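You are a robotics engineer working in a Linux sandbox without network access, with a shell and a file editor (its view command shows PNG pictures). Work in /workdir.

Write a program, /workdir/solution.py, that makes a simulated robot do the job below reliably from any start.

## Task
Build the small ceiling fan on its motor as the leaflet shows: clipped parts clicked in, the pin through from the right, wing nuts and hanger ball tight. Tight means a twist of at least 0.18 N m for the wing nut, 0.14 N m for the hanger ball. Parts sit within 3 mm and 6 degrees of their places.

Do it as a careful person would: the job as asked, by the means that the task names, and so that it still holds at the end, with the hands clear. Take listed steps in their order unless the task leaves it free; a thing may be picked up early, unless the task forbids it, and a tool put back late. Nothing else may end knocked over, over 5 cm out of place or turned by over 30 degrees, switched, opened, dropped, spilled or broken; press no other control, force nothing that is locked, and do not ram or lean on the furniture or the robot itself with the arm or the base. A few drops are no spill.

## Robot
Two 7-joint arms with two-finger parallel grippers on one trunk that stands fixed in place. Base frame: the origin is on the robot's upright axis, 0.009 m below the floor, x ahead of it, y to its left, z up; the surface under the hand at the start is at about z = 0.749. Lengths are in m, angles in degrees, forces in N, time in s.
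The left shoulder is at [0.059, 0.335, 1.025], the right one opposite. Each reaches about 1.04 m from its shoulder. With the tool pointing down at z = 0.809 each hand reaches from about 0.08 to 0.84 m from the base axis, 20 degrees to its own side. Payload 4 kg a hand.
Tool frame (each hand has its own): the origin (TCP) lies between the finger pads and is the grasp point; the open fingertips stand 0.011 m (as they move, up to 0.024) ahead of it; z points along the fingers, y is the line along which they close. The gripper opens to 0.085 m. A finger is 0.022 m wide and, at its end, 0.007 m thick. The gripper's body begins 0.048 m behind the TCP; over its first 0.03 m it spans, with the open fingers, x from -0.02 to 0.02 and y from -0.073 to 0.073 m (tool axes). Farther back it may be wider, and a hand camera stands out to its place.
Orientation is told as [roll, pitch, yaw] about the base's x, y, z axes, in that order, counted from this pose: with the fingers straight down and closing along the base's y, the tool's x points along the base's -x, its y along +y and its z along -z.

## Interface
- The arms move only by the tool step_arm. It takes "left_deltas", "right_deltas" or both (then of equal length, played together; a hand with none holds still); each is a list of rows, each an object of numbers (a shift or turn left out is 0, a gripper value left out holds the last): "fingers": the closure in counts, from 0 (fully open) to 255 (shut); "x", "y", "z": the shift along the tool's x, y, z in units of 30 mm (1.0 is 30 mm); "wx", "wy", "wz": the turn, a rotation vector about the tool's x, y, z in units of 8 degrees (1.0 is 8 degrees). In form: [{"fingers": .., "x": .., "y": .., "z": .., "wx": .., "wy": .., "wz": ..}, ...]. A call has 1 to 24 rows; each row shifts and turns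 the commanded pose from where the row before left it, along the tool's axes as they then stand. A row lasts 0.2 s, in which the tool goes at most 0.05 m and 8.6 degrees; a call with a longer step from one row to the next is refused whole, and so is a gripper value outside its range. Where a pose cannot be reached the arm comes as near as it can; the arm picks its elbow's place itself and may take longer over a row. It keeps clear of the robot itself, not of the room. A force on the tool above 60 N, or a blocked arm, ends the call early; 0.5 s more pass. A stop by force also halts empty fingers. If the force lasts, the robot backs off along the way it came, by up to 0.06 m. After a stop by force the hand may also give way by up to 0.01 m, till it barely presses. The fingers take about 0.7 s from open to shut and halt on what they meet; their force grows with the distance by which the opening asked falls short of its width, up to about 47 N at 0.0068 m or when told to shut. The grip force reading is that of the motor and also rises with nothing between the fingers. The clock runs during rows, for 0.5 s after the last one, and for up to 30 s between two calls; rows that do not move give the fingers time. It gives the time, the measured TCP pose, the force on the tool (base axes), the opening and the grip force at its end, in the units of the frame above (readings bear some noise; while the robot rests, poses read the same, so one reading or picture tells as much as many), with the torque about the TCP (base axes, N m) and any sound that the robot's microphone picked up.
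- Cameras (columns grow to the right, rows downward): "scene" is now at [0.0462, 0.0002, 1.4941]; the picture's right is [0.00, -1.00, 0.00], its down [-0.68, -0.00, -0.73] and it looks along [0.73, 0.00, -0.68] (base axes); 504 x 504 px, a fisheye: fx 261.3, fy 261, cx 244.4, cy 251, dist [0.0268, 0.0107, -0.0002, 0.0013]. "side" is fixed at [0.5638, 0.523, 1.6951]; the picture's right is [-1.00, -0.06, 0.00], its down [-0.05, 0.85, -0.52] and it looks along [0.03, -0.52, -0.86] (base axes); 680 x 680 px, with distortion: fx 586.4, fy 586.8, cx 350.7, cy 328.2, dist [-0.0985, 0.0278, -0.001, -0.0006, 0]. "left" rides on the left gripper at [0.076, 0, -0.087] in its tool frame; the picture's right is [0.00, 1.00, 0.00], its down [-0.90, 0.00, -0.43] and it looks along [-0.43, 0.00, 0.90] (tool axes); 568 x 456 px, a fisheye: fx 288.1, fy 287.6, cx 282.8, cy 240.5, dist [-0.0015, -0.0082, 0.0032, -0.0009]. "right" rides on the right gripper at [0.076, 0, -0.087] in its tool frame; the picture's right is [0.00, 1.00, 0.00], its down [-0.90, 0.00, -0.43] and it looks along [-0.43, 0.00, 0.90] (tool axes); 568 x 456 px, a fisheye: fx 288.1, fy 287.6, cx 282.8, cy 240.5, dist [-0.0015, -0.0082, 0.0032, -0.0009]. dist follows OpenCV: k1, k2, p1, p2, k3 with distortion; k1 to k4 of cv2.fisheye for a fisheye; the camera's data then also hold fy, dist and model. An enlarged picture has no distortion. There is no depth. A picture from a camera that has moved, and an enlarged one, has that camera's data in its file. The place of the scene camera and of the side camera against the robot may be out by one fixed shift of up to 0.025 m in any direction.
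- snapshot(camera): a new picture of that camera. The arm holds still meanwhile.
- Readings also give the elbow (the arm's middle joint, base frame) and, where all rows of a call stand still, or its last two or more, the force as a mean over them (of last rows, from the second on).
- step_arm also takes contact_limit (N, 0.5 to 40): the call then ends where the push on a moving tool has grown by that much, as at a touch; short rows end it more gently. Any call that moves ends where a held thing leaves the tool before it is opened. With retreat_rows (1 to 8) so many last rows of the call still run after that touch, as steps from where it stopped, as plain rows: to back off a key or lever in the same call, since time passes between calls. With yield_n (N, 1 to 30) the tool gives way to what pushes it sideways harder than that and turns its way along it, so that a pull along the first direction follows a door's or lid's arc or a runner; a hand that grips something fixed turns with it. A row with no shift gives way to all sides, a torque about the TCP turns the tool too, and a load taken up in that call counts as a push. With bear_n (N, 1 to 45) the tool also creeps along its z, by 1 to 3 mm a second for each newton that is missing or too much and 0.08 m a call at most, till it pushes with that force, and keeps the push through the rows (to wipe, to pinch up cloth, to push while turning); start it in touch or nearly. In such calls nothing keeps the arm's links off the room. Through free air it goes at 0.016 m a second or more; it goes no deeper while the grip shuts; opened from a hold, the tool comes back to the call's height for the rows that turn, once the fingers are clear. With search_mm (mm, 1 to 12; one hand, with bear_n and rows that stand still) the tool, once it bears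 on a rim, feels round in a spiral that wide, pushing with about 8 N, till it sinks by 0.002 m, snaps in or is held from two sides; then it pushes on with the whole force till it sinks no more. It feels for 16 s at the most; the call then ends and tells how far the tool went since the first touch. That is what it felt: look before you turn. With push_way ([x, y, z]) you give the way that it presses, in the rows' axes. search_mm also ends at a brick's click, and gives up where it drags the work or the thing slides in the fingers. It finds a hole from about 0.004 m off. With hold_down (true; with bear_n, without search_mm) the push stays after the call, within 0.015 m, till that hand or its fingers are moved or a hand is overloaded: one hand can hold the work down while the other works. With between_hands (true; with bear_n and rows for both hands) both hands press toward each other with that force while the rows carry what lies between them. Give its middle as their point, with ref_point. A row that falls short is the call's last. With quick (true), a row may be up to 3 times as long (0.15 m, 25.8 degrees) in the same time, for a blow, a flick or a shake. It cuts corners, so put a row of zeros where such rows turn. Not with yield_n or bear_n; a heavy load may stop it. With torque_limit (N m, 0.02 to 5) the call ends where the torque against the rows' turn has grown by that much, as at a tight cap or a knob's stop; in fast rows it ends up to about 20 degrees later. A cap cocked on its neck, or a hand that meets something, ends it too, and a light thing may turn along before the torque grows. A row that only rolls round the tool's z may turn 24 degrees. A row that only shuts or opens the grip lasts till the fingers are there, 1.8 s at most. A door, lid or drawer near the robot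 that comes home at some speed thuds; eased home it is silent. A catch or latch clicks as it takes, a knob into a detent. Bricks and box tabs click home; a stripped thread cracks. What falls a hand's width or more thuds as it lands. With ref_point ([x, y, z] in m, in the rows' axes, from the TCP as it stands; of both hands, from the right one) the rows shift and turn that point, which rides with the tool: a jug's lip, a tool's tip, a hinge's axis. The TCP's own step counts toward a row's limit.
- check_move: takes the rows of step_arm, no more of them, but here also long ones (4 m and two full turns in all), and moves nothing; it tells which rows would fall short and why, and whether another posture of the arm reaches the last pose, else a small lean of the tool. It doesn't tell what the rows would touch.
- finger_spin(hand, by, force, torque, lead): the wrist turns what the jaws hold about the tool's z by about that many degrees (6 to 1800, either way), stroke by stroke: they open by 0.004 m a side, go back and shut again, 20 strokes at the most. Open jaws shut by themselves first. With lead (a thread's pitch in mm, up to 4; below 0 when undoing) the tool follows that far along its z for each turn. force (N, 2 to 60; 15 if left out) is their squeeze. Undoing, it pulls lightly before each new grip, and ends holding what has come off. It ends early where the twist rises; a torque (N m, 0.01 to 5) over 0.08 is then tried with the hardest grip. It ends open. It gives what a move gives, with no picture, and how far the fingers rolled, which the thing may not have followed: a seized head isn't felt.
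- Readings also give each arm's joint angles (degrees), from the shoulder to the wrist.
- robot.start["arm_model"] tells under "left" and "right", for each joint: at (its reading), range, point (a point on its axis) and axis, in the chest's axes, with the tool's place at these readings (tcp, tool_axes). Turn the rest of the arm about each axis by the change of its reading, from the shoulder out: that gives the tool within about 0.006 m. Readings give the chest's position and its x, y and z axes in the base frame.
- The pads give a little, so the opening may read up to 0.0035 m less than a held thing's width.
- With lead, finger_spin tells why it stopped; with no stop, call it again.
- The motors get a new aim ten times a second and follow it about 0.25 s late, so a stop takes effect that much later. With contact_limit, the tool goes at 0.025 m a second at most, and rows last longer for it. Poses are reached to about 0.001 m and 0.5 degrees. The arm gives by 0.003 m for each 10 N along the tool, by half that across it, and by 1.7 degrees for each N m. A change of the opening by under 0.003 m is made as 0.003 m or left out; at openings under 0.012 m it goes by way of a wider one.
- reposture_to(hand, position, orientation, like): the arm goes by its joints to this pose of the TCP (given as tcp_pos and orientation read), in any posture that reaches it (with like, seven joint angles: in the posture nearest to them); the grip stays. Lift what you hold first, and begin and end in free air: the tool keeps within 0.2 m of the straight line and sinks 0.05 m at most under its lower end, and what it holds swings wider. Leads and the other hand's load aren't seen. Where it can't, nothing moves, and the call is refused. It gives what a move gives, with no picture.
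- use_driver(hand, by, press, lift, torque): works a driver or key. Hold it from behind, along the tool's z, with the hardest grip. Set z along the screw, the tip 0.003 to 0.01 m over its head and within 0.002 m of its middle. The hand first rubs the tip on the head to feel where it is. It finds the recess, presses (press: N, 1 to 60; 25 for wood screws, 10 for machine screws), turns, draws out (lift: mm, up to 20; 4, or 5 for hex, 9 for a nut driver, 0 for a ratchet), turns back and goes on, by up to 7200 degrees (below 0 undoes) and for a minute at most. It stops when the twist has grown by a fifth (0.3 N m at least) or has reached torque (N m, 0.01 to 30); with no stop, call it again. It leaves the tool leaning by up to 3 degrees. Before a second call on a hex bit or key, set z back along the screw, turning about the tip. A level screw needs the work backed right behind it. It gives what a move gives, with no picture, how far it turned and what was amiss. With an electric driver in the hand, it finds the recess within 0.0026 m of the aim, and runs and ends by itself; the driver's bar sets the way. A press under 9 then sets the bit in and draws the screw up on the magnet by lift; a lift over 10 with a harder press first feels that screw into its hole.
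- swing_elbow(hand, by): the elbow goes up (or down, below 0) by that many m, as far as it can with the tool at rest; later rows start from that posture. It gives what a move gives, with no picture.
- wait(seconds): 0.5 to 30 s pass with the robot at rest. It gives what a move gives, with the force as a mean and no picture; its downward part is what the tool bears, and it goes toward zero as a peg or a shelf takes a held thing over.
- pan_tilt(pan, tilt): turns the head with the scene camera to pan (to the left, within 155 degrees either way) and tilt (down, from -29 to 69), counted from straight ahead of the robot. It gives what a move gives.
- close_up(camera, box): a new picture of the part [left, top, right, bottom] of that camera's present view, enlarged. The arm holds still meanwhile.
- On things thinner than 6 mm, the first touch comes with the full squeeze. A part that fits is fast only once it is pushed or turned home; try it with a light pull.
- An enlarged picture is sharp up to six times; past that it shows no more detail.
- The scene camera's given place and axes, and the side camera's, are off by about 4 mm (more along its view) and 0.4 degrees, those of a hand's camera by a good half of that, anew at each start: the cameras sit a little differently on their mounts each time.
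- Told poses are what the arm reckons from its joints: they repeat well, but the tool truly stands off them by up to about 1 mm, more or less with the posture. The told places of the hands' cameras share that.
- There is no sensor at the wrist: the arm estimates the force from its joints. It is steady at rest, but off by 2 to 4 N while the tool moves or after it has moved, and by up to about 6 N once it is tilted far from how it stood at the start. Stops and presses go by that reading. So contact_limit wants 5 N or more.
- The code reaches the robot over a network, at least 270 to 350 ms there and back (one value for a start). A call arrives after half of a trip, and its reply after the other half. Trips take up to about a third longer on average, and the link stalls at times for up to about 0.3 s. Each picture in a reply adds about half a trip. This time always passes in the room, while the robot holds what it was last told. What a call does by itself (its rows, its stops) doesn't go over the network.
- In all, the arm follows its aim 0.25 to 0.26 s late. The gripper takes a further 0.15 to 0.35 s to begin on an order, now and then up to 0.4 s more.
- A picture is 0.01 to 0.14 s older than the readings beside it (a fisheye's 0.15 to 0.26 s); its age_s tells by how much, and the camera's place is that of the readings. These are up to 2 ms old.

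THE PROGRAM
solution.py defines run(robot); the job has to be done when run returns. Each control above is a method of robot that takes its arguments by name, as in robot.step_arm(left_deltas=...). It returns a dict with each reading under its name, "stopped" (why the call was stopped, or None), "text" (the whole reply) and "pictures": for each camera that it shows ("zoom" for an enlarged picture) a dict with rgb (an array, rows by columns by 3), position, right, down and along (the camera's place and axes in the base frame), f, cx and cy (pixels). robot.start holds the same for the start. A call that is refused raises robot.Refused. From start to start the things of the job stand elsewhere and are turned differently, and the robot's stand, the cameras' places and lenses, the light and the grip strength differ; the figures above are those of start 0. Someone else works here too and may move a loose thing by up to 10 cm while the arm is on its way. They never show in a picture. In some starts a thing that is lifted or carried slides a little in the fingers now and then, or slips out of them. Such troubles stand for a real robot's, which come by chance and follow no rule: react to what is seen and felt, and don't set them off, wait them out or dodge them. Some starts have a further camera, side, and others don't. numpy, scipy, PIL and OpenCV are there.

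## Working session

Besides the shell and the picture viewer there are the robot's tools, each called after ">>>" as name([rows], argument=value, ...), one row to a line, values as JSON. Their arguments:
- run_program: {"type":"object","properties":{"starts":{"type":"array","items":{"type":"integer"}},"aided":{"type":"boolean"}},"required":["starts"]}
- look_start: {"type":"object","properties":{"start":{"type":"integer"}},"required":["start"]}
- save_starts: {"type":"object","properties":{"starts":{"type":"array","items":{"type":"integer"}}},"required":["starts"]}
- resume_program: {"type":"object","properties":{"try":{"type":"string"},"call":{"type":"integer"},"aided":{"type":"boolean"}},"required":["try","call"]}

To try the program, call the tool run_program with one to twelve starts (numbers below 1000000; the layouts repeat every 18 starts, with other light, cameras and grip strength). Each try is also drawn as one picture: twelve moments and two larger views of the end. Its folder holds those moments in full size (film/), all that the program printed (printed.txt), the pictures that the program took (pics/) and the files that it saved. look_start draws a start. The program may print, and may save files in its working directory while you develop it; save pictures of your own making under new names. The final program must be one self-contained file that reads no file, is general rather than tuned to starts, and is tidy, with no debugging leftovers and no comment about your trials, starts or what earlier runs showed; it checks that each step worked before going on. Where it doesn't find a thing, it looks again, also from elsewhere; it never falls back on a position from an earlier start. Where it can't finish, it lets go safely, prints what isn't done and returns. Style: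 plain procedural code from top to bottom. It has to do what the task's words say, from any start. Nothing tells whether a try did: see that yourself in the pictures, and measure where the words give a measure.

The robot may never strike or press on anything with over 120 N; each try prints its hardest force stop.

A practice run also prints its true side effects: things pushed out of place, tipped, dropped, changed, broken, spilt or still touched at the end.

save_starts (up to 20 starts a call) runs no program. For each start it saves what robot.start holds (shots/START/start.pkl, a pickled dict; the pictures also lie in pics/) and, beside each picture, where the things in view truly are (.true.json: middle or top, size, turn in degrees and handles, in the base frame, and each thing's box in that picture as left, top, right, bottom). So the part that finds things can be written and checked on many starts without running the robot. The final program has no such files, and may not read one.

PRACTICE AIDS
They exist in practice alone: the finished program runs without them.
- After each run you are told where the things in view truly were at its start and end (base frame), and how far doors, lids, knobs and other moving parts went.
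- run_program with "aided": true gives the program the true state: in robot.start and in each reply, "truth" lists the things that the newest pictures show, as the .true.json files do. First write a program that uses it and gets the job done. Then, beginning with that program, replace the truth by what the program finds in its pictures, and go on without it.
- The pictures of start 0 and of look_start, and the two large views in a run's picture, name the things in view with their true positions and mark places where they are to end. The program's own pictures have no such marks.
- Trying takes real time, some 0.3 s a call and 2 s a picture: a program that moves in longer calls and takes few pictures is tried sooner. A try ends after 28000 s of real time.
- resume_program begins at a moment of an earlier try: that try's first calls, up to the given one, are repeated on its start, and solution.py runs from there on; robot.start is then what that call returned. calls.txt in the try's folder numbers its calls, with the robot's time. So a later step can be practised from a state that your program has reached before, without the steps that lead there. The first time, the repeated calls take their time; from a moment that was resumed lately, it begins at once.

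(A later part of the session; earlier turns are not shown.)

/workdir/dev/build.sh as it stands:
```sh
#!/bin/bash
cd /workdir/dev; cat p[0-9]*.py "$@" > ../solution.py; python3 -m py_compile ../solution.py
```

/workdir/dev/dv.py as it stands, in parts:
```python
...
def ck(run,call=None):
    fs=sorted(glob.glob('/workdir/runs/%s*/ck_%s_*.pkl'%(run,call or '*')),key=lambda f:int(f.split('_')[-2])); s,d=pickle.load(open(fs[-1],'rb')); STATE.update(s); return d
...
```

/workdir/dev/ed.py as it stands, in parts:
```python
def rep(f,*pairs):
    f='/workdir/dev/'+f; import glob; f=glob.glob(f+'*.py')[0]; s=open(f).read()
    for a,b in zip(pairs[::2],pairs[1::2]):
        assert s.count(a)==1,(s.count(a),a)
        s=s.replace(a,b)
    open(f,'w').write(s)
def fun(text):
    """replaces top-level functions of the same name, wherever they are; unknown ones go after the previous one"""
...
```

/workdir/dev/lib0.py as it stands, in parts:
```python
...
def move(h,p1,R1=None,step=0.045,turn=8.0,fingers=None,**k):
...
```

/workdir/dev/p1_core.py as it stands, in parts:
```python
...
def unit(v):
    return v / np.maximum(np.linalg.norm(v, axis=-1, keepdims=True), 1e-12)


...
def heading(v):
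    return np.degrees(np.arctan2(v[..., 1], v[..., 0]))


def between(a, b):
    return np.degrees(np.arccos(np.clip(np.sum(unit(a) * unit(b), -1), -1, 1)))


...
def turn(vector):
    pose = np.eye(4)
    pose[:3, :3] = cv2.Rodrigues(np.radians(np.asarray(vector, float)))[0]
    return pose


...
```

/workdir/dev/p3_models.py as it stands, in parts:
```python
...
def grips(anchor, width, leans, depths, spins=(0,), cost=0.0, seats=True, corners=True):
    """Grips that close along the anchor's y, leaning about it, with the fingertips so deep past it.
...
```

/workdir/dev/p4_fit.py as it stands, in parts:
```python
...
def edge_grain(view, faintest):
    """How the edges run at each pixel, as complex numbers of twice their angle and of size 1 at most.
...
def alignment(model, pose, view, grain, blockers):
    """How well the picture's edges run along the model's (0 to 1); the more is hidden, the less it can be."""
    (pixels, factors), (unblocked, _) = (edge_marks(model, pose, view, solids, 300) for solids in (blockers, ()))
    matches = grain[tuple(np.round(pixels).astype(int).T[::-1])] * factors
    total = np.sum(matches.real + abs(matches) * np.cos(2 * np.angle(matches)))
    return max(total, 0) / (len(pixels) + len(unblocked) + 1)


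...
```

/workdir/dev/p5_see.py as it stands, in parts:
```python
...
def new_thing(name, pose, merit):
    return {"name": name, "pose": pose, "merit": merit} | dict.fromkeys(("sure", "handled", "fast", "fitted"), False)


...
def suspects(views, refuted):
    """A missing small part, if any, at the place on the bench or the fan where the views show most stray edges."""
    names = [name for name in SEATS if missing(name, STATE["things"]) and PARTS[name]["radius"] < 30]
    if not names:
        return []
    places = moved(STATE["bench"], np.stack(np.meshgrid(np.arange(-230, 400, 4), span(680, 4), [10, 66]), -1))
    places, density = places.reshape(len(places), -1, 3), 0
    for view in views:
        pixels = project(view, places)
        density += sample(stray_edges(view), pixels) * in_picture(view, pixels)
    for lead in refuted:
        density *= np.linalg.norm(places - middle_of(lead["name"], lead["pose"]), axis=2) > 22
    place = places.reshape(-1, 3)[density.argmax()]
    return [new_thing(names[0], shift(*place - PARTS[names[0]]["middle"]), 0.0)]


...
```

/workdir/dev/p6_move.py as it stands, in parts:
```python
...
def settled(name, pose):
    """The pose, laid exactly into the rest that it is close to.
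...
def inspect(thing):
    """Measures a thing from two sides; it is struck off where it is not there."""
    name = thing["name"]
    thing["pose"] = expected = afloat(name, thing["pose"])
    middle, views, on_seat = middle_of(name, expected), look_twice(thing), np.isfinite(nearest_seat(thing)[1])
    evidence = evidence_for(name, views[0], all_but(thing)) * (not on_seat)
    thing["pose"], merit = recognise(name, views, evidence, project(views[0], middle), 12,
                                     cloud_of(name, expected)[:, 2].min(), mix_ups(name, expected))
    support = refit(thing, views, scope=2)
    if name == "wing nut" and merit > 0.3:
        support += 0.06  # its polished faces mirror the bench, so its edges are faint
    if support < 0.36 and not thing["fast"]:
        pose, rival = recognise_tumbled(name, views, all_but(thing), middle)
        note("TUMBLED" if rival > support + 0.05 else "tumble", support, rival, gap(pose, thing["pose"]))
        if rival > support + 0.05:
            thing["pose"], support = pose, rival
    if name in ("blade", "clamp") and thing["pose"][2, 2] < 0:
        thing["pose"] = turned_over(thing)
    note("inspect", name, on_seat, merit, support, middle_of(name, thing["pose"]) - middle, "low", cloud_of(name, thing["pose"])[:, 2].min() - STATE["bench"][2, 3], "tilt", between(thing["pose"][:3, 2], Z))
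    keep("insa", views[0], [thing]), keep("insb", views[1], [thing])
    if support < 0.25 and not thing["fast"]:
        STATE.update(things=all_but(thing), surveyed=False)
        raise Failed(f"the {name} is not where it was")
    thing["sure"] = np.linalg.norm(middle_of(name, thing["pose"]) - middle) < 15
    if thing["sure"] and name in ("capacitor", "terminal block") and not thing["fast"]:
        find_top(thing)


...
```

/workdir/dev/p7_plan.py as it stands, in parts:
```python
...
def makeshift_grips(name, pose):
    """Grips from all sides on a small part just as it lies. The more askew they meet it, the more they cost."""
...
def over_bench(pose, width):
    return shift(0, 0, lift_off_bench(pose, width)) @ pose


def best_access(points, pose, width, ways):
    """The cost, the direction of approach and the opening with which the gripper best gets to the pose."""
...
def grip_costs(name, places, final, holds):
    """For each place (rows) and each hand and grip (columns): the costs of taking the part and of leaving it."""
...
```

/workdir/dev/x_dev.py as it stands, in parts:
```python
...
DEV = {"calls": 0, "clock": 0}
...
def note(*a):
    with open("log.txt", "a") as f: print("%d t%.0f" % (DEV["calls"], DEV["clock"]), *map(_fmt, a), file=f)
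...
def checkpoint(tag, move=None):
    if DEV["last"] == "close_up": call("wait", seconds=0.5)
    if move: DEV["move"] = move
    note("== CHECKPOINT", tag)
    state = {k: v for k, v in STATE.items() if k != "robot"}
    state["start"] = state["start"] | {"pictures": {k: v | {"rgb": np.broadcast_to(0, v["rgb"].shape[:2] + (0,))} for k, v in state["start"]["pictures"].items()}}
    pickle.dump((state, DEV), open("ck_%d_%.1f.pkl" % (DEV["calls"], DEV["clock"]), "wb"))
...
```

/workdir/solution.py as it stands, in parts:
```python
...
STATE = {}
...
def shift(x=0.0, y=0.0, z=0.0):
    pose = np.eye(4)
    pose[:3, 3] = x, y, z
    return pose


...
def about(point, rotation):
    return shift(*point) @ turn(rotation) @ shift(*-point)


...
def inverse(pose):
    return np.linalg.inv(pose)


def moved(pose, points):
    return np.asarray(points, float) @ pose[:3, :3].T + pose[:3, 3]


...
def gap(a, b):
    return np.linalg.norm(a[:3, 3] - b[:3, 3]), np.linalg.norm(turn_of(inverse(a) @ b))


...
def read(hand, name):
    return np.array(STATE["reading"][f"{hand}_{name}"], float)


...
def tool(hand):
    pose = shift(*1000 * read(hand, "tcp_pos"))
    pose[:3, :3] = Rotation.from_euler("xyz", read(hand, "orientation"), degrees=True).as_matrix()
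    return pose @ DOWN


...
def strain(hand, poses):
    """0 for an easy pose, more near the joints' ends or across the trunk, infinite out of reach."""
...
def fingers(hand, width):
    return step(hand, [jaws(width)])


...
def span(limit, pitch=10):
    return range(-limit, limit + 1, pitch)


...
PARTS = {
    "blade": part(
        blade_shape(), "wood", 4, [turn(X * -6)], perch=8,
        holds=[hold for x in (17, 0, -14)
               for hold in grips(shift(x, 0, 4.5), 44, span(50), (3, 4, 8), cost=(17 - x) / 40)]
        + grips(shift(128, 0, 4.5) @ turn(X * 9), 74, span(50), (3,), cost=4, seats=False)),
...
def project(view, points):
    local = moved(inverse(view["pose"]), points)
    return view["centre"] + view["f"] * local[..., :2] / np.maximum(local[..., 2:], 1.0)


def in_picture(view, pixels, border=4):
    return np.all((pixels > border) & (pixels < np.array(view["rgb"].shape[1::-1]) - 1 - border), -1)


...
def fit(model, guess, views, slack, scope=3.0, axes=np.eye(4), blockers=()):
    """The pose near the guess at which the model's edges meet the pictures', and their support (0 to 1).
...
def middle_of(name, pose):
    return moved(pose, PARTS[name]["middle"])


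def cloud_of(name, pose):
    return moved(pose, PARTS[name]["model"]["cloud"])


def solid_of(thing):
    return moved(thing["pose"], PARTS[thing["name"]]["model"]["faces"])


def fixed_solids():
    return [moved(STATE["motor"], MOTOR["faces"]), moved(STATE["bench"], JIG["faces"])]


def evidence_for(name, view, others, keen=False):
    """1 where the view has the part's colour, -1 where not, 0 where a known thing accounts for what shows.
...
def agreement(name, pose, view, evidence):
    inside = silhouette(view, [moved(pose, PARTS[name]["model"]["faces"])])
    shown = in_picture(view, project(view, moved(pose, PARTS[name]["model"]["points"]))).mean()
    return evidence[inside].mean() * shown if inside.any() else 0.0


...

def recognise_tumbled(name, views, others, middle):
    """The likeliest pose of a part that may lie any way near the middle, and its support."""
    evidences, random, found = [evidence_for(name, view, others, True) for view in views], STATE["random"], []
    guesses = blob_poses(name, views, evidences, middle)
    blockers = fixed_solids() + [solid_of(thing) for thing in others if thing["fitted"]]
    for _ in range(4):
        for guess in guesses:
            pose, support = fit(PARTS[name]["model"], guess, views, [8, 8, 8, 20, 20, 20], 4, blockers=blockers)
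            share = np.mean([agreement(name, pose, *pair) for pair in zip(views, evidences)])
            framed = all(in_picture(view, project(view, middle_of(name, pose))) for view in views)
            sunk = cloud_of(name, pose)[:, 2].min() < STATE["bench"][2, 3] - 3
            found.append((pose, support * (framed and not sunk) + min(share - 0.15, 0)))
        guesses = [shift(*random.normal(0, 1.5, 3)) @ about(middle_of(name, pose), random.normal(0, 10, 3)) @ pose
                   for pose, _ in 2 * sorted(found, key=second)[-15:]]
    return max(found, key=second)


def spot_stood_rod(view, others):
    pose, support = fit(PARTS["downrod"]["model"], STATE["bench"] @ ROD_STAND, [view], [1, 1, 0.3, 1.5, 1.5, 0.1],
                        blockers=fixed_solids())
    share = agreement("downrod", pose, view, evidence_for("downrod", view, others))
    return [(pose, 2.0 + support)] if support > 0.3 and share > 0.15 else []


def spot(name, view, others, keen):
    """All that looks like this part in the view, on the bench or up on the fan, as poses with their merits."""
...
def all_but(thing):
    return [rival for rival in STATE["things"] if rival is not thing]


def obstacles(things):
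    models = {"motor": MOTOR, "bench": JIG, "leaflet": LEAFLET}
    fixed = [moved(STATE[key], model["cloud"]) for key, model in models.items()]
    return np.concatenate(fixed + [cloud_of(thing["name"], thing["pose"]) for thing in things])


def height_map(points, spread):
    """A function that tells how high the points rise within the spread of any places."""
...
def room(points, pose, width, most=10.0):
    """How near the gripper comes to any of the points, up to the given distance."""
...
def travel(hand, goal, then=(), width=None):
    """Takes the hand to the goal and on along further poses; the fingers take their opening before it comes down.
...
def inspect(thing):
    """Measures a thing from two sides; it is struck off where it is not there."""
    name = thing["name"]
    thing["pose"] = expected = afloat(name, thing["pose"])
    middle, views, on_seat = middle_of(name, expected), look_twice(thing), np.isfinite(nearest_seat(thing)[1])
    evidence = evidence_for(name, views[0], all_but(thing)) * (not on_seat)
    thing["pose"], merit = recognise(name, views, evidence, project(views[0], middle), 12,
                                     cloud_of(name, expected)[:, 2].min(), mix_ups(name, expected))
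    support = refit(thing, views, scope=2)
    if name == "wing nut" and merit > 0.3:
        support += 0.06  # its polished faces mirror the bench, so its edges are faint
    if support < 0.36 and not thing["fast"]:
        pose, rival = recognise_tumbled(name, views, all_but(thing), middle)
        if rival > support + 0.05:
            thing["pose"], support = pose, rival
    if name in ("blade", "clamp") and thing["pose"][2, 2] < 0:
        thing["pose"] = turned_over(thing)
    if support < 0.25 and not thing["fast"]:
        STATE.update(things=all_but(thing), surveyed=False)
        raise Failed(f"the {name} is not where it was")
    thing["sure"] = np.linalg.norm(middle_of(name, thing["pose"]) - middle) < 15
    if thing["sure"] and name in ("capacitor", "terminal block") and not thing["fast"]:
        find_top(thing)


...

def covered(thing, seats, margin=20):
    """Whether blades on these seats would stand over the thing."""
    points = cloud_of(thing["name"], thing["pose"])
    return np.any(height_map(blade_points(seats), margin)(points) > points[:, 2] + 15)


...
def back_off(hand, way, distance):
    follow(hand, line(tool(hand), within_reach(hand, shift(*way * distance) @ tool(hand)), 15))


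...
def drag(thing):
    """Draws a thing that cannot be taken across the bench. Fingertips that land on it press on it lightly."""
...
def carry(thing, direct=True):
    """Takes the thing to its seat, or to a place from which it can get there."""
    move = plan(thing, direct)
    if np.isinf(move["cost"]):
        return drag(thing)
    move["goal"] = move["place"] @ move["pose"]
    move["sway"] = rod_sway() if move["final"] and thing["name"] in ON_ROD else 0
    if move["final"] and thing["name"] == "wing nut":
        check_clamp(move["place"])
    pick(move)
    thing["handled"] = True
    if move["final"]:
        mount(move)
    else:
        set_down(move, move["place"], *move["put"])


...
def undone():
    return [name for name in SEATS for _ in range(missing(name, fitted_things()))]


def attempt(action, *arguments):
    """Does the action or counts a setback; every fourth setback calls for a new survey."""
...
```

View /workdir/my/a.png

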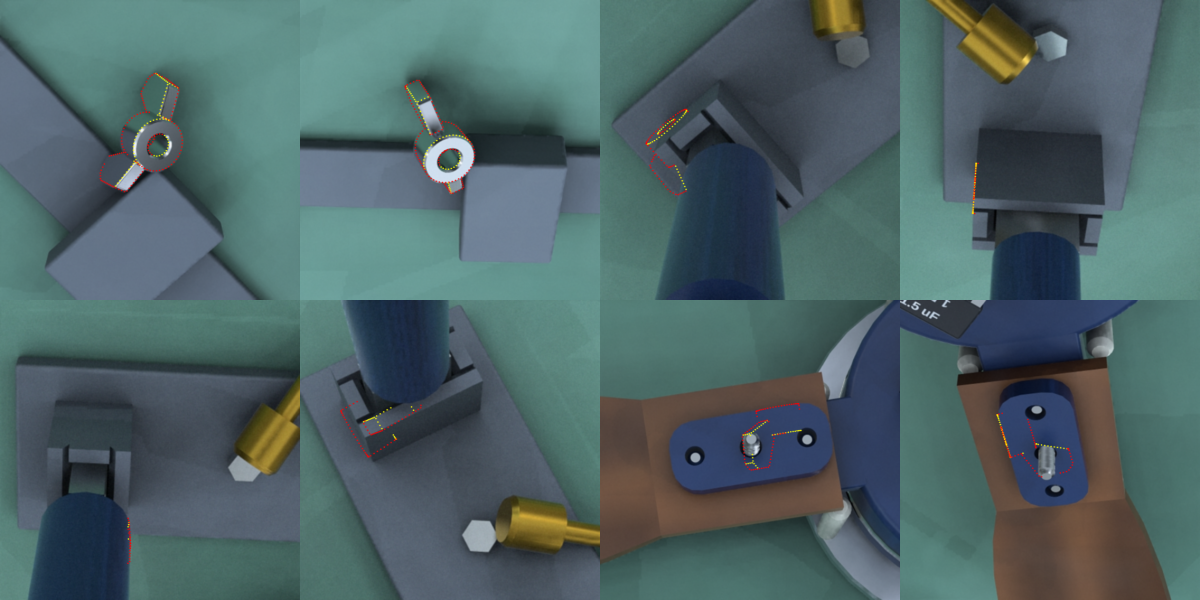

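```bash
cd /workdir; ./P <<'EOF'
from ed import *
fun('''def recognise_tumbled(name, views, others, middle):
    """The likeliest pose of a part that may lie any way near the middle, and its support.

    A wing nut mirrors the colours round it, so it is told by its edges alone; it must not lie buried in other things.
    """
    model, mirrors, random, found = PARTS[name]["model"], name == "wing nut", STATE["random"], []
    clues = [edge_grain(view, 2.5) if mirrors else evidence_for(name, view, others, True) for view in views]
    guesses, around = (edge_poses if mirrors else blob_poses)(name, views, clues, middle), KDTree(obstacles(others))
    blockers = fixed_solids() + [solid_of(thing) for thing in others if thing["fitted"] or mirrors]
    for _ in range(4):
        for guess in guesses:
            pose, support = fit(model, guess, views, [8, 8, 8, 20, 20, 20], 3 if mirrors else 4, blockers=blockers)
            if mirrors:
                share = np.mean([alignment(model, pose, *pair, blockers) for pair in zip(views, clues)])
                buried = np.mean(around.query(cloud_of(name, pose), distance_upper_bound=2)[0] < 2)
                support = min(np.sqrt(support * share), 1.2 * share) * min(1.25 - buried, 1)
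            else:
                support += min(np.mean([agreement(name, pose, *pair) for pair in zip(views, clues)]) - 0.15, 0)
            framed = all(in_picture(view, project(view, middle_of(name, pose))) for view in views)
            sunk = cloud_of(name, pose)[:, 2].min() < STATE["bench"][2, 3] - 3
            found.append((pose, support * (framed and not sunk)))
        guesses = [shift(*random.normal(0, 1.5, 3)) @ about(middle_of(name, pose), random.normal(0, 10, 3)) @ pose
                   for pose, _ in 2 * sorted(found, key=second)[-15:]]
    return max(found, key=second)
''')
rep('p5','span(680, 4)','span(648, 4)')
rep('p6','''    if name == "wing nut" and merit > 0.3:
        support += 0.06  # its polished faces mirror the bench, so its edges are faint
    if support < 0.36 and not thing["fast"]:''','''    allowance = 0.06 * (name == "wing nut" and merit > 0.3)  # its faces mirror the bench, so its edges are faint
    if support + allowance < 0.36 and not thing["fast"]:''',
'''        note("TUMBLED" if rival > support + 0.05 else "tumble", support, rival, gap(pose, thing["pose"]))
        if rival > support + 0.05:
            thing["pose"], support = pose, rival
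''','''        note("TUMBLED" if rival > support + 0.05 - allowance / 2 else "tumble", support, rival, gap(pose, thing["pose"]))
        if rival > support + 0.05 - allowance / 2:
            thing["pose"], support, allowance = pose, rival, 0
''','''    if support < 0.25 and not thing["fast"]:''','''    if support + allowance < 0.25 and not thing["fast"]:''')
rep('p8','''    if np.isinf(move["cost"]):
        return drag(thing)
''','''    if np.isinf(move["cost"]):
        rivals = neighbours(thing) if direct and STATE["failures"] % 2 and PARTS[thing["name"]]["radius"] < 30 else []
        if not rivals:
            return drag(thing)
        thing["sure"] = False
        inspect(rivals[0])
        return carry(rivals[0], direct=False)
''','''    """Takes the thing to its seat, or to a place from which it can get there."""''',
'''    """Takes the thing to its seat, or to a place from which it can get there.

    Where no grip gets at it, it is drawn out, or a loose thing that hems it in is put elsewhere.
    """''')
rep('p7','''def covered(thing, seats, margin=20):''','''def neighbours(thing):
    """The loose things that lie close by this one, the nearest first."""
    own = KDTree(cloud_of(thing["name"], thing["pose"]))
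    gaps = [(rival, own.query(cloud_of(rival["name"], rival["pose"]))[0].min()) for rival in all_but(thing)]
    return [rival for rival, distance in sorted(gaps, key=second) if distance < 25 and not rival["fitted"]]


def covered(thing, seats, margin=20):''')
EOF
cat > dev/e11.py <<'EOF'

BUDGET = 30 * 60
_mount, _set_down = mount, set_down
def scatter(move):
    rnd, hand, thing = DEV.setdefault("rnd", np.random.default_rng(DEV["calls"])), move["hand"], move["thing"]
    B = STATE["bench"]; pts = obstacles(all_but(thing)); heights = height_map(pts, 25)
    loose = [t for t in all_but(thing) if not t["fitted"] and t["name"] in ("canopy", "yoke cover")]
    for k in range(3000):
        if k % 100 == 0: kind = rnd.integers(6)
        p = [moved(B, [rnd.uniform(-130, 100), rnd.choice([265, 265, 387]) + rnd.uniform(-15, 15), 0]), moved(B, [120 + rnd.uniform(-20, 20), rnd.uniform(-430, -218), 0]),
             moved(B, [-35 + rnd.uniform(-25, 25), rnd.uniform(-360, -220), 0]), moved(B, [rnd.uniform(-90, 90), rnd.uniform(-90, 90), 0]), moved(B, [rnd.uniform(-130, 130), rnd.uniform(-150, 150), 0]),
             middle_of((t := loose[rnd.integers(len(loose))])["name"], t["pose"]) + np.r_[rnd.uniform(-50, 50, 2), 0]][kind]
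        p[2] = heights(p[None])[0] + 45
        m = middle_of("wing nut", tool(hand) @ inverse(move["pose"]))
        goal = shift(*p - m) @ about(m, Z * rnd.uniform(-70, 70)) @ tool(hand)
        if strain(hand, goal) < 8 and room(pts[::3], goal, 50, 16) > 15 and moved(inverse(B), p)[0] > -150: break
    travel(hand, goal); STATE["load"] = None; fingers(hand, 48); back_off(hand, Z, 40)
    STATE.update(things=all_but(thing), tried=[]); DEV["drops"] = DEV.get("drops", 0) + 1
    note("SCATTER", DEV["drops"], kind, moved(inverse(B), p).round(), "after failures", STATE["failures"]); STATE["failures"] = 1
def mount(move): return scatter(move) if move["thing"]["name"] == "wing nut" else _mount(move)
def set_down(move, *a): return scatter(move) if move["thing"]["name"] == "wing nut" and undone()[0] == "wing nut" and DEV.get("drops", 0) < 4 else _set_down(move, *a)
def check_clamp(seat): pass
_survey, _zoom = survey, zoom
def zoom(*a):
    v = _zoom(*a)
    for q in DEV.get("truth", []):
        if q["name"] == "wing nut": DEV.setdefault("nuts", {})[tuple(moved(inverse(STATE["bench"]), 1000 * np.array(q["centre"])).round().astype(int).tolist())] = q.get("tilt")
    return v
def survey():
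    DEV["nuts"] = {}; _survey()
    mine = [moved(inverse(STATE["bench"]), middle_of(t["name"], t["pose"])) for t in STATE["things"] if t["name"] == "wing nut"]
    note("SURVEYED", len(mine), [(k, v, "e%.0f" % min([np.linalg.norm(m - k) for m in mine] + [999])) for k, v in DEV["nuts"].items()])
def assemble():
    t0 = time.time()
    while time.time() - t0 < BUDGET and "wing nut" in undone():
        if STATE["failures"] >= 10:
            due = [t for t in STATE["things"] if t["name"] == "wing nut" and not t["fitted"]]
            if not due or undone()[0] != "wing nut" or STATE["load"]: break
            t = min(due, key=lambda thing: (not thing["handled"], gap(thing["pose"], STATE["motor"])[0])); t["fitted"] = True; STATE["failures"] = 1
            note("GIVEN UP", moved(inverse(STATE["bench"]), t["pose"][:3, 3]))
        if STATE["hands"] and undone()[0] == "wing nut" and STATE["surveyed"] and not any(t["name"] == "wing nut" and not t["fitted"] for t in STATE["things"]):
            if DEV.get("empty") == DEV["drops"]: break
            DEV["empty"] = DEV["drops"]; STATE["surveyed"] = False
        attempt(advance, undone()[0]) if STATE["hands"] else attempt(prepare)
        checkpoint("step")
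    print(' \n' * 1200)
EOF
cd dev && ./build.sh x_dev.py e11.py; cd ..; python3 -m pyflakes solution.py 2>/dev/null | grep -v redefinition | head; python3 -c "import ast;ast.parse(open('solution.py').read())"; cat Q; cat L; cat K
```

```text
#!/bin/bash
# Q run start [from to]: terse log
V="joints\|CHECKPOINT\|   err \|stroke\|feel None\|STOPPED.*torque\|plan\|UNTANGLE\| motor \|gripped\| press \|SOUND heard snap${X:+\|$X}" W=${W:-130} /workdir/L "$@" | sed 's/^\([0-9]*\) t[0-9]* /\1 /; s/wing nut/nut/g; s/terminal block/block/g'
#!/bin/bash
# L run start [from-call to-call]: log of a try
d=/workdir/runs/${1}_start${2}; cat $d/log.txt | awk -v a=${3:-0} -v b=${4:-99999} '($1+0>=a && $1+0<=b) || $1+0==0' | grep -v "${V:-joints\|CHECKPOINT step}" | sed "s,stopped in row [0-9]* (.* hand): the force on the tool changed.*as far along as the tool got,TOUCH," | sed "s,the torque grew by the amount asked,TORQUE,; s,; the commanded pose is now the measured one,,; s,stopped in row,row,; s, {}$,,; s,  *, ,g; s,\[ ,[,g" | cut -c1-${W:-200}
#!/bin/bash
# K run start cols size patterns... : sheet of kept pictures
d=/workdir/runs/${1}_start${2}; c=$3; s=$4; shift 4; cd $d; python3 /workdir/dev/sheet.py /workdir/my/a.png $c $s $(for p in "$@"; do ls k$p*.jpg; done)
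```

>>> run_program(starts=[186431,287189], aided=true)

```text
start 186431: the program ran to its end; ended at 2316 s after 1144 calls; force stops 0; side effects: none; picture: runs/064_start186431/film.png
truly, at the start (base frame, m): small blade middle [0.514, 0.287, 0.753], turned 89.0 degrees; blade clamp middle [0.78, -0.291, 0.752], turned -1.0 degrees; small blade middle [0.604, 0.286, 0.753], turned 89.0 degrees; blade clamp middle [0.779, -0.352, 0.752], turned 5.0 degrees; small blade middle [0.694, 0.285, 0.753], turned 89.0 degrees; blade clamp middle [0.777, -0.4, 0.752], turned -7.0 degrees; small blade middle [0.822, 0.228, 0.746], turned 112.0 degrees; blade clamp middle [0.778, -0.459, 0.752], turned -1.0 degrees; short downrod middle [0.625, -0.293, 0.803], turned -91.0 degrees; clevis pin middle [0.648, -0.345, 0.744], turned 146.0 degrees; yoke cover middle [0.496, -0.229, 0.763], turned 3.0 degrees; ceiling canopy middle [0.532, -0.361, 0.752], turned 16.0 degrees; wing nut middle [0.71, -0.304, 0.741], turned 167.0 degrees; wing nut middle [0.706, -0.389, 0.741], turned 136.0 degrees; wing nut middle [0.652, -0.484, 0.741], turned -134.0 degrees; wing nut middle [0.887, -0.367, 0.741], turned 31.0 degrees
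truly, at the end (base frame, m): small blade middle [0.553, -0.157, 0.79], turned -136.0 degrees; blade clamp middle [0.602, -0.109, 0.796], turned 44.0 degrees; small blade middle [0.775, 0.059, 0.79], turned 44.0 degrees; blade clamp middle [0.724, -0.112, 0.796], turned -46.0 degrees; small blade middle [0.772, -0.161, 0.79], turned -46.0 degrees; blade clamp middle [0.604, 0.012, 0.796], turned -46.0 degrees; small blade middle [0.555, 0.062, 0.79], turned 135.0 degrees; blade clamp middle [0.726, 0.011, 0.796], turned 44.0 degrees; short downrod middle [0.625, -0.293, 0.803], turned -91.0 degrees; clevis pin middle [0.648, -0.345, 0.744], turned 146.0 degrees; yoke cover middle [0.712, -0.561, 0.763], turned -72.0 degrees; ceiling canopy middle [0.532, -0.361, 0.752], turned 16.0 degrees; wing nut middle [0.691, -0.124, 0.744], turned -126.0 degrees; wing nut middle [0.537, 0.045, 0.744], turned 0.0 degrees; wing nut middle [0.844, -0.354, 0.741], turned -37.0 degrees; wing nut middle [0.699, 0.013, 0.742], turned 127.0 degrees

Setback: the wing nut had to be drawn out first.
Setback: the wing nut had to be drawn out first.

start 287189: the program ran to its end; ended at 2512 s after 1349 calls; force stops 0; side effects: none; picture: runs/064_start287189/film.png
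truly, at the start (base frame, m): small blade middle [0.522, 0.276, 0.751], turned 84.0 degrees; blade clamp middle [0.728, -0.327, 0.75], turned -9.0 degrees; small blade middle [0.611, 0.265, 0.751], turned 84.0 degrees; blade clamp middle [0.724, -0.381, 0.75], turned -6.0 degrees; small blade middle [0.767, 0.144, 0.747], turned -2.0 degrees; blade clamp middle [0.718, -0.437, 0.75], turned -6.0 degrees; small blade middle [0.879, 0.238, 0.737], turned -8.0 degrees; blade clamp middle [0.712, -0.493, 0.75], turned -6.0 degrees; short downrod middle [0.576, -0.313, 0.801], turned -96.0 degrees; clevis pin middle [0.557, -0.357, 0.745], turned 135.0 degrees; yoke cover middle [0.436, -0.323, 0.761], turned 134.0 degrees; ceiling canopy middle [0.512, -0.6, 0.75], turned 161.0 degrees; wing nut middle [0.669, -0.261, 0.739], turned -174.0 degrees; wing nut middle [0.664, -0.378, 0.739], turned -43.0 degrees; wing nut middle [0.65, -0.328, 0.739], turned -40.0 degrees; wing nut middle [0.594, -0.459, 0.739], turned 50.0 degrees
truly, at the end (base frame, m): small blade middle [0.518, -0.17, 0.788], turned -141.0 degrees; blade clamp middle [0.692, -0.141, 0.794], turned -52.0 degrees; small blade middle [0.761, 0.022, 0.788], turned 38.0 degrees; blade clamp middle [0.571, -0.128, 0.794], turned 38.0 degrees; small blade middle [0.542, 0.048, 0.788], turned 129.0 degrees; blade clamp middle [0.584, -0.006, 0.794], turned 128.0 degrees; small blade middle [0.734, -0.195, 0.788], turned -52.0 degrees; blade clamp middle [0.706, -0.02, 0.794], turned 38.0 degrees; short downrod middle [0.576, -0.313, 0.801], turned -96.0 degrees; clevis pin middle [0.557, -0.357, 0.745], turned 135.0 degrees; yoke cover middle [0.436, -0.323, 0.761], turned 134.0 degrees; ceiling canopy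 middle [0.512, -0.6, 0.75], turned 161.0 degrees; wing nut middle [0.517, -0.581, 0.743], turned -148.0 degrees; wing nut middle [0.661, 0.442, 0.738], turned -156.0 degrees; wing nut middle [0.515, -0.596, 0.742], turned 16.0 degrees; wing nut middle [0.686, -0.591, 0.738], turned 23.0 degrees
t has moved.
Setback: the wing nut is not where it was.
Setback: the wing nut is not where it was.
```

```bash
cd /workdir; for s in 186431 287189; do echo == $s; n=$(grep -m1 SCATTER runs/064_start$s/log.txt | cut -d' ' -f1); X=' load \|shut\|let go\|rolled\| feel ' W=190 ./Q 064 $s $n | cut -c1-170; done
```

```text
== 186431
827 SCATTER 1 3 [-69. -82. 119.] after failures 0
836 inspect nut False 0.72 0.31 [0.96 0.02 0.9 ] low 2.43 tilt 92.28
836 err!!! insb nut [-1.17 0.43 3.37] tilt 92/90
842 pick nut right lean 12.28 support 0.19 shift [1.41 1.1 -0.06]
842 err!!! pick nut [0.31 1.46 3.31] tilt 92/90
842 FAILED advance (nut) the nut has moved
852 inspect nut False 0.74 0.34 [-1.59 -0.62 -1.78] low 0.22 tilt 89.71
858 pick nut right lean 10.00 support 0.43 shift [0.58 -0.03 0.02]
868 SOUND heard thud
869 SCATTER 2 3 [-79. -39. 117.] after failures 2
878 inspect nut False 0.79 0.39 [0.23 0.53 -0.78] low 0.42 tilt 90.50
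878 err!!! insb nut [-1.74 1.6 1.61] tilt 91/90
882 short (5.08 0.69) [14.7 71.4 20.8 43.4 17.2 43.1 -65.2] (689.69 -41.19 48.51 -74.56)
884 pick nut right lean 39.00 support 0.63 shift [0.14 0.17 0.01]
884 err!!! pick nut [-1.65 1.74 1.62] tilt 91/90
896 SCATTER 3 3 [-0. 60. 98.] after failures 1
905 inspect nut False 0.84 0.45 [1.15 0.32 -2.09] low 0.46 tilt 89.16
911 pick nut right lean 30.00 support 0.37 shift [0.11 0.79 -0.03]
911 err!!! pick nut [-1.21 1.67 1.77] tilt 89/90
924 SCATTER 4 1 [114. -248. 59.] after failures 1
992 stock 0 0 () MISSING (nut)
992 stock 0 4 ((nut 0.00 [6. -308. 10.])) MISSING ()
1000 TUMBLED 0.10 0.23 (17.87 94.06)
1000 inspect nut False -0.41 0.23 [-17. 5.51 -4.11] low -2.30 tilt 97.23
1000 err!!! insb nut [-200.35 2.68 3.25] tilt 97/90
1000 REFUTED nut
1000 stock 0 5 ((nut 0.00 [-130. 92. 10.])) MISSING ()
1008 TUMBLED 0.18 0.29 (18.31 108.97)
1008 inspect nut False 0.07 0.29 [-0.92 -0.81 -0.34] low 1.72 tilt 1.50
1008 err!!! insb nut [-1.92 1.03 2.11] tilt 1/0
1008 SURVEYED 4 (((29 -75 8) 0 e0) ((-127 92 8) 0 e3) ((185 -303 5) 90 e4) ((35 63 6) 84 e1))
1017 inspect nut False 0.53 0.31 [-1.84 1.36 0.67] low 1.07 tilt 88.78
1017 err!!! insb nut [-2.55 1.06 1.5 ] tilt 89/84
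1018 FAILED advance (nut) the nut can be neither taken nor drawn out
1026 inspect nut False 0.60 0.47 [0.2 -0.59 -2. ] low -1.59 tilt 84.08
1027 FAILED advance (nut) the nut can be neither taken nor drawn out
1035 inspect nut False 0.47 0.33 [0.18 0.23 -0.33] low 0.34 tilt 89.24
1036 drag options 1 (8)
1050 DRAG 1.1 [-1.04 66.75 0. ] 8 None [686.6 101.1 759. ] [-0.7 -1.5 -1.9] [-0.18 -0.39 0.13] w0.0
1051 FAILED advance (nut) the nut had to be drawn out first
1115 stock 0 0 () MISSING (nut)
1115 stock 0 1 ((nut 0.36 [-126. 93. 7.])) MISSING ()
1126 TUMBLED 0.10 0.37 (20.47 135.23)
1126 inspect nut False 0.10 0.37 [-0.48 -0.9 -1.27] low -0.49 tilt 0.35
1126 SURVEYED 4 (((29 -75 8) 0 e1) ((-127 92 8) 0 e0) ((185 -303 5) 90 e2) ((35 63 6) 85 e2))
1135 inspect nut False 0.70 0.46 [0.21 0.08 -1.21] low -1.28 tilt 86.68
1136 drag options 1 (11)
1143 DRAG 2.5 [-20.41 28.78 0. ] 21 None [674.2 66.2 756.1] [1. -0.8 -2.1] [-0.27 -0.17 -0.06] w0.0
1144 FAILED advance (nut) the nut had to be drawn out first
1144 real time 1809.05 cpu 464.56
== 287189
883 SCATTER 1 1 [103. -227. 59.] after failures 2
892 inspect nut False 0.81 0.43 [0.03 0.39 -0.72] low 0.12 tilt 90.19
898 pick nut right lean 60.00 support 0.41 shift [0.62 -0.2 -0.02]
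911 SCATTER 2 1 [127. -253. 59.] after failures 1
920 inspect nut False 0.69 0.35 [0.25 0.44 -0.59] low 0.22 tilt 91.06
927 pick nut right lean 40.00 support 0.38 shift [0.48 -0.53 -0.01]
940 SCATTER 3 0 [-59. 266. 61.] after failures 1
949 inspect nut False 0.76 0.38 [-0.4 0.43 -0.4 ] low -0.02 tilt 89.87
955 pick nut right lean 30.00 support 0.41 shift [0.62 0.18 -0. ]
968 SCATTER 4 1 [107. -318. 59.] after failures 1
1008 short (7.72 0.67) [-62.7 19.9 2.1 84.5 -1.3 75.9 1.5] (546.90 0.00 76.36 -0.00)
1034 stock 0 0 () MISSING (nut)
1034 stock 0 4 ((nut 0.00 [122. -232. 10.])) MISSING ()
1042 TUMBLED 0.16 0.40 (13.80 90.04)
1042 inspect nut False 0.15 0.40 [-0.17 6.42 8.86] low 8.86 tilt 65.78
1042 SURVEYED 4 (((5 -174 7) 90 e2) ((-41 338 7) 90 e2) ((122 -229 19) 68 e1) ((62 -327 7) 90 e1))
1051 inspect nut False 0.69 0.39 [0.72 0.8 -2.37] low -0.90 tilt 89.60
1057 pick nut right lean 0.00 support 0.43 shift [-0.41 0.14 -0. ]
1075 err!!! left nut [-1.38 3.02 3.63] tilt 90/117
1085 inspect nut False 0.71 0.37 [0.75 -2.58 -3.72] low -0.38 tilt 117.75
1091 pick nut right lean 37.00 support 0.42 shift [0.52 0.74 0.06]
1109 err!!! left nut [0.99 2.84 4.76] tilt 20/0
1119 inspect nut False 0.65 0.40 [-1.42 -2.47 -5.1 ] low 0.48 tilt 0.45
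1125 pick nut right lean 40.00 support 0.51 shift [0.37 0.31 -0.01]
1139 SCATTER 5 5 [-80. -558. 79.] after failures 1
1144 pick nut right lean 5.78 support 0.38 shift [-0.46 -0.67 0.04]
1155 SCATTER 6 5 [-55. -548. 78.] after failures 1
1166 inspect nut False 0.75 0.41 [-0.1 0.61 -0.1 ] low -0.23 tilt 91.40
1172 pick nut left lean 40.00 support 0.36 shift [-0.78 -0.22 0.01]
1184 SCATTER 7 0 [-55. 401. 60.] after failures 1
1195 inspect nut False 0.68 0.36 [0.23 0.39 -0.64] low -0.79 tilt 90.18
1201 pick nut right lean 0.00 support 0.38 shift [0.04 0.16 0.03]
1218 err!!! left nut [-10.66 32.15 8.8 ] tilt 117/117
1228 TUMBLED 0.01 0.07 (10.99 159.14)
1228 inspect nut False -0.49 0.07 [7.9 -22.95 11.39] low 17.28 tilt 77.12
1228 err!!! insb nut [-2.76 9.2 20.19] tilt 77/117
1228 FAILED advance (nut) the nut is not where it was
1295 stock 0 0 ((nut 0.75 [-62. -533. 5.]) (nut 0.61 [-4. 485. 6.])) MISSING (nut)
1303 TUMBLED 0.24 0.46 (3.83 161.23)
1303 inspect nut False 0.28 0.46 [0.21 1.21 0.5 ] low -0.07 tilt 71.02
1313 inspect nut False 0.66 0.30 [-2.35 -1.9 -1.3 ] low -0.17 tilt 117.19
1313 stock 0 4 ((nut 0.00 [-70. -520. 10.])) MISSING ()
1323 TUMBLED 0.14 0.44 (16.30 115.28)
1323 inspect nut False 0.07 0.44 [4.74 1.09 1.33] low 1.77 tilt 114.45
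1323 SURVEYED 4 (((-62 -518 11) 113 e0) ((-5 482 6) 117 e1) ((-63 -533 10) 70 e2) ((107 -508 6) 117 e1))
1331 pick nut left lean 3.00 support 0.53 shift [-0.49 -0.24 -0. ]
1349 real time 1817.61 cpu 460.68
```

```bash
cd /workdir
python3 dev/near.py 064_start186431 699 13 742 60 4 380 4 1030; cp my/a.png my/b.png; python3 dev/near.py 064_start186431 691 -124 744 60 4 380 4 940; python3 -c "
import cv2,numpy as np
cv2.imwrite('my/a.png',np.vstack([cv2.imread('my/b.png'),cv2.imread('my/a.png')]))"; ls runs/064_start186431/film | head -30
```

```text
12 [1078, 1082, 1087, 1092, 1097, 1101, 1135, 1139, 1143, 1151, 1199, 1203]
6 [1019, 1023, 1027, 1147, 1151, 1155]
00_0s.png
01_49s.png
02_117s.png
03_208s.png
04_359s.png
05_548s.png
06_797s.png
07_980s.png
08_1216s.png
09_1574s.png
10_1948s.png
11_2316s.png
```

View /workdir/my/a.png

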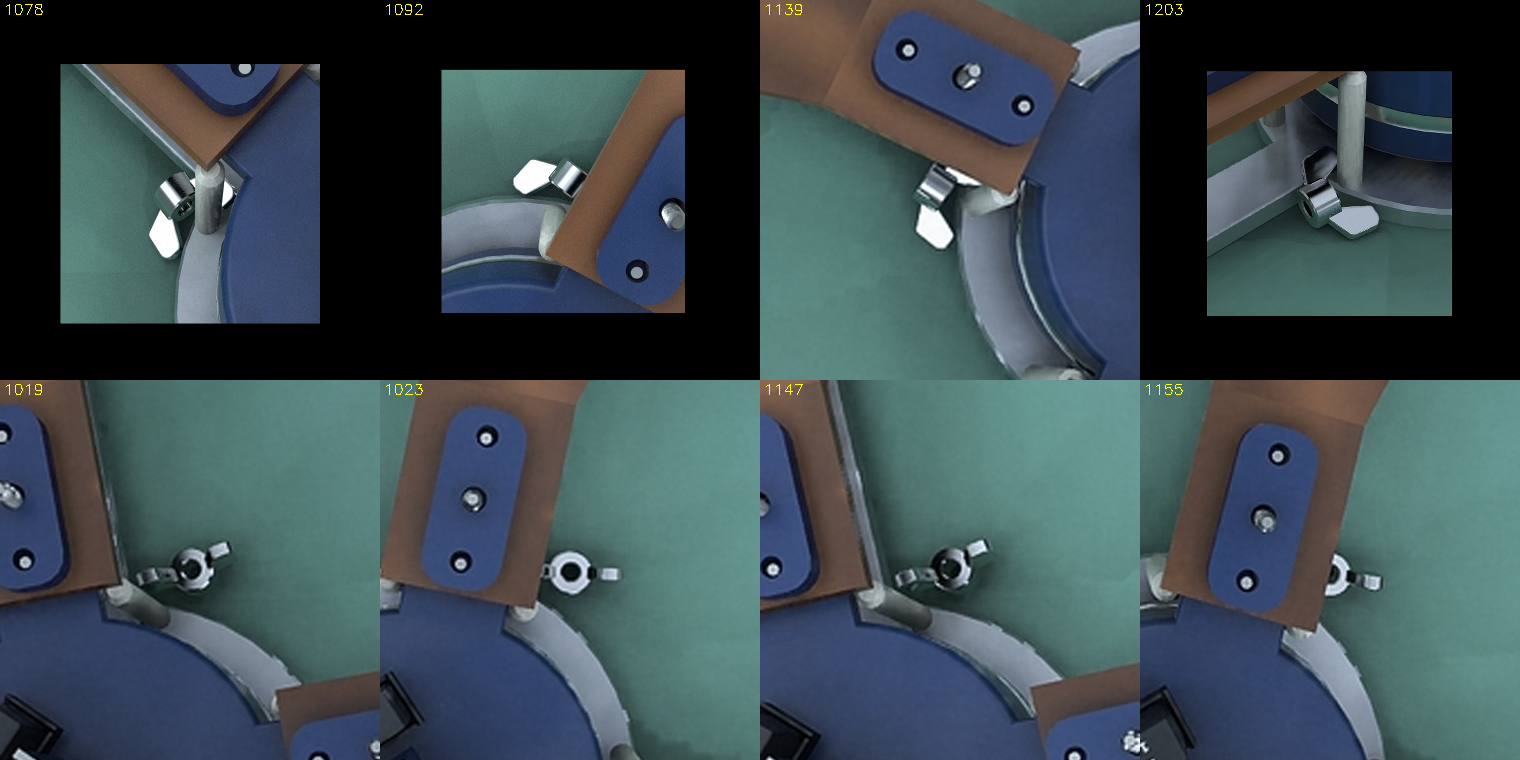

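```bash
cd /workdir; cat > dev/n2.py <<'EOF'
def makeshift2(name, pose):
    holds = []
    for spin in np.arange(0, 180, 15) + heading(pose[:3, np.abs(pose[2, :3]).argmin()]):
        frame = inverse(pose) @ shift(*middle_of(name, pose)) @ turn(Z * spin)
        cloud = cloud_of(name, inverse(frame))
        for end, leans in ((0, span(65, 13)), (1, (39, 52, 65)), (-1, (-39, -52, -65))):
            points = cloud[end * cloud[:, 0] > (end * cloud[:, 0]).max() - 8]
            patches = [points[side * points[:, 1] > (side * points[:, 1]).max() - 0.7] for side in (1, -1)]
            a, b = (np.r_[patch[:, :2].mean(0), np.percentile(patch[:, 2], 70)] for patch in patches)
            anchor, skew = frame @ shift(*(a + b)[:2] / 2, min(a[2], b[2])), np.hypot(*(a - b)[::2])
            if end * (a + b)[0] / 2 > (end * cloud[:, 0]).max() - 6:
                holds += grips(anchor, round(np.ptp(points[:, 1])), leans, (3.5,), cost=1 + skew / 3 + 4 * abs(end), seats=False)
    return holds
def takeable(thing, choice):
    name=thing['name']; holds={k:np.array([h[k] for h in choice]) for k in choice[0]}; place=settled(name,thing['pose'])
    take,_=grip_costs(name,place[None],np.array([False]),holds); pts=np.concatenate([obstacles(all_but(thing)),cloud_of(name,place)]); pts=pts[np.linalg.norm(pts-place[:3,3],axis=1)<280]; best=np.inf; seen=set()
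    for c in np.argsort(take[0])[:np.isfinite(take).sum()]:
        h=c%len(choice)
        if take[0,c]>best: break
        if h in seen: continue
        seen.add(h); pose=over_bench(place@holds['pose'][h],holds['width'][h])
        best=min(best,take[0,c]+best_access(pts,pose,holds['width'][h],[Z,-pose[:3,2],unit(-pose[:3,2]*[1,1,.3])])[0])
    return best
EOF
cat > dev/t_take.py <<'EOF'
from dv import *
exec(open('/workdir/dev/n2.py').read())
ck('064_start186431',1126); nuts=[t for t in STATE['things'] if t['name']=='wing nut']; STATE['things']=[t for t in STATE['things'] if t['name']!='wing nut']; STATE['tried']=[]; STATE['failures']=0
K=KDTree(obstacles(STATE['things'])); r=np.random.default_rng(int(sys.argv[1])); kind=PARTS['wing nut']; P=[t['pose'] for t in nuts] if sys.argv[1]=='0' else []
while len(P)<45:
    p=STATE['bench']@turn(Z*r.uniform(0,360))@shift(r.uniform(70,150))@turn(Z*r.uniform(0,360))@kind['rests'][r.integers(3)]
    if K.query(cloud_of('wing nut',p))[0].min()>1.7: P.append(p)
for p in P:
    t=new_thing('wing nut',p,1); t0=time.time(); a=takeable(t,kind['grips']+makeshift_grips('wing nut',p)); b=takeable(t,kind['grips']+makeshift2('wing nut',p)) if a>25 else a
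    print('%5.0f %5.0f'%(a,b),moved(inverse(STATE['bench']),middle_of('wing nut',p)).round(),'tilt %.0f'%between(p[:3,2],Z),'%.0fs'%(time.time()-t0),flush=True)
EOF
cd dev; export OMP_NUM_THREADS=1 OPENBLAS_NUM_THREADS=1; (timeout 570 python3 t_take.py 0 > /tmp/a.txt 2>&1 & timeout 570 python3 t_take.py 1 > /tmp/b.txt 2>&1; wait); head -4 /tmp/a.txt; cat /tmp/a.txt /tmp/b.txt | wc -l;  cat /tmp/a.txt /tmp/b.txt | sort -g | tail -32
```

```text
Traceback (most recent call last):
  File "/workdir/dev/t_take.py", line 3, in <module>
    ck('064_start186431',1126); nuts=[t for t in STATE['things'] if t['name']=='wing nut']; STATE['things']=[t for t in STATE['things'] if t['name']!='wing nut']; STATE['tried']=[]; STATE['failures']=0
    ~~^^^^^^^^^^^^^^^^^^^^^^^^
16
                                                                                                                                     ~~^^^^
                                                                                                                                     ~~^^^^
    ck('064_start186431',1126); nuts=[t for t in STATE['things'] if t['name']=='wing nut']; STATE['things']=[t for t in STATE['things'] if t['name']!='wing nut']; STATE['tried']=[]; STATE['failures']=0
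    ck('064_start186431',1126); nuts=[t for t in STATE['things'] if t['name']=='wing nut']; STATE['things']=[t for t in STATE['things'] if t['name']!='wing nut']; STATE['tried']=[]; STATE['failures']=0
    fs=sorted(glob.glob('/workdir/runs/%s*/ck_%s_*.pkl'%(run,call or '*')),key=lambda f:int(f.split('_')[-2])); s,d=pickle.load(open(fs[-1],'rb')); STATE.update(s); return d
    fs=sorted(glob.glob('/workdir/runs/%s*/ck_%s_*.pkl'%(run,call or '*')),key=lambda f:int(f.split('_')[-2])); s,d=pickle.load(open(fs[-1],'rb')); STATE.update(s); return d
    ~~^^^^^^^^^^^^^^^^^^^^^^^^
    ~~^^^^^^^^^^^^^^^^^^^^^^^^
  File "/workdir/dev/dv.py", line 79, in ck
  File "/workdir/dev/dv.py", line 79, in ck
  File "/workdir/dev/t_take.py", line 3, in <module>
  File "/workdir/dev/t_take.py", line 3, in <module>
IndexError: list index out of range
IndexError: list index out of range
Traceback (most recent call last):
Traceback (most recent call last):
```

```bash
cd /workdir; ls runs/064_start186431 | grep -c ck_; ls runs/064_start186431 | grep ck_ | sort -t_ -k2 -n | tail -8; ls runs/064_start186431 | grep -v "ck_\|^k" | head; ls runs/064_start186431 | grep -c "^k"; ls runs/064_start287189 | grep ck_ | sort -t_ -k2 -n | tail -3;  du -sh runs/064_start186431; ls -la runs/064_start186431/ck_* | head -3
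```

```text
74
ck_1009_1886.6.pkl
ck_1018_1907.0.pkl
ck_1027_1954.7.pkl
ck_1036_1999.8.pkl
ck_1051_2073.0.pkl
ck_1127_2252.8.pkl
ck_1136_2268.4.pkl
ck_1144_2315.8.pkl
calls.txt
end.pkl
film
film.png
log.txt
pics
printed.txt
solution.py
138
ck_1324_2471.3.pkl
ck_1339_2497.4.pkl
ck_1349_2511.8.pkl
96M	runs/064_start186431
-rw-r--r-- 1 agent agent 19392 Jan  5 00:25 runs/064_start186431/ck_1009_1886.6.pkl
-rw-r--r-- 1 agent agent 19395 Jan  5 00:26 runs/064_start186431/ck_1018_1907.0.pkl
-rw-r--r-- 1 agent agent 19393 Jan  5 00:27 runs/064_start186431/ck_1027_1954.7.pkl
```

```bash
cd /workdir/dev; sed -i 's/1126/1127/' t_take.py; export OMP_NUM_THREADS=1 OPENBLAS_NUM_THREADS=1; (timeout 570 python3 t_take.py 0 > /tmp/a.txt 2>&1 & timeout 570 python3 t_take.py 1 > /tmp/b.txt 2>&1; wait); head -4 /tmp/a.txt; cat /tmp/a.txt /tmp/b.txt | wc -l;  cat /tmp/a.txt /tmp/b.txt | sort -g | tail -32
```

```text
    4     4 [ 184. -302.    7.] tilt 90 0s
  inf    10 [ 29. -75.   9.] tilt 2 49s
  inf   inf [35. 63.  4.] tilt 87 3s
   10    10 [-127.   92.    8.] tilt 0 17s
90
    6     6 [-35. 100.   6.] tilt 117 3s
    6     6 [-8. 93.  7.] tilt 90 9s
    7     7 [  66. -115.    7.] tilt 90 4s
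    8     8 [-37.  95.   6.] tilt 117 8s
    9     9 [-119.   79.    9.] tilt 0 10s
   10    10 [-127.   92.    8.] tilt 0 17s
   10    10 [26. 87.  6.] tilt 117 8s
   11    11 [44. 92.  6.] tilt 117 9s
   13    13 [-84. -35.   7.] tilt 90 20s
   13    13 [-96.  62.   7.] tilt 90 15s
  inf    10 [ 29. -75.   9.] tilt 2 49s
  inf    10 [-82. -45.   7.] tilt 90 37s
  inf    12 [-36.  77.   6.] tilt 117 19s
  inf   inf [ 79. -22.   7.] tilt 90 24s
  inf   inf [ 79. -24.   9.] tilt 0 43s
  inf   inf [ 93. -35.   9.] tilt 0 31s
  inf   inf [-69.  37.   9.] tilt 0 52s
  inf   inf [-80. -54.   9.] tilt 0 51s
  inf   inf [-86. -35.   6.] tilt 117 23s
  inf   inf [109. -62.   6.] tilt 117 9s
  inf   inf [112.  46.   6.] tilt 117 7s
  inf   inf [119. -66.   9.] tilt 0 22s
  inf   inf [126.  79.   6.] tilt 117 6s
  inf   inf [131.  67.   6.] tilt 117 7s
  inf   inf [35. 63.  4.] tilt 87 3s
  inf   inf [81. 24.  9.] tilt 0 45s
  inf   inf [89. 40.  7.] tilt 90 22s
  inf   inf [90. 35.  7.] tilt 90 17s
  inf   inf [91. -1.  9.] tilt 0 35s
  inf   inf [97. 51.  9.] tilt 0 28s
  inf   inf [98. 65.  6.] tilt 117 9s
  inf   inf [99. 48.  7.] tilt 90 16s
```

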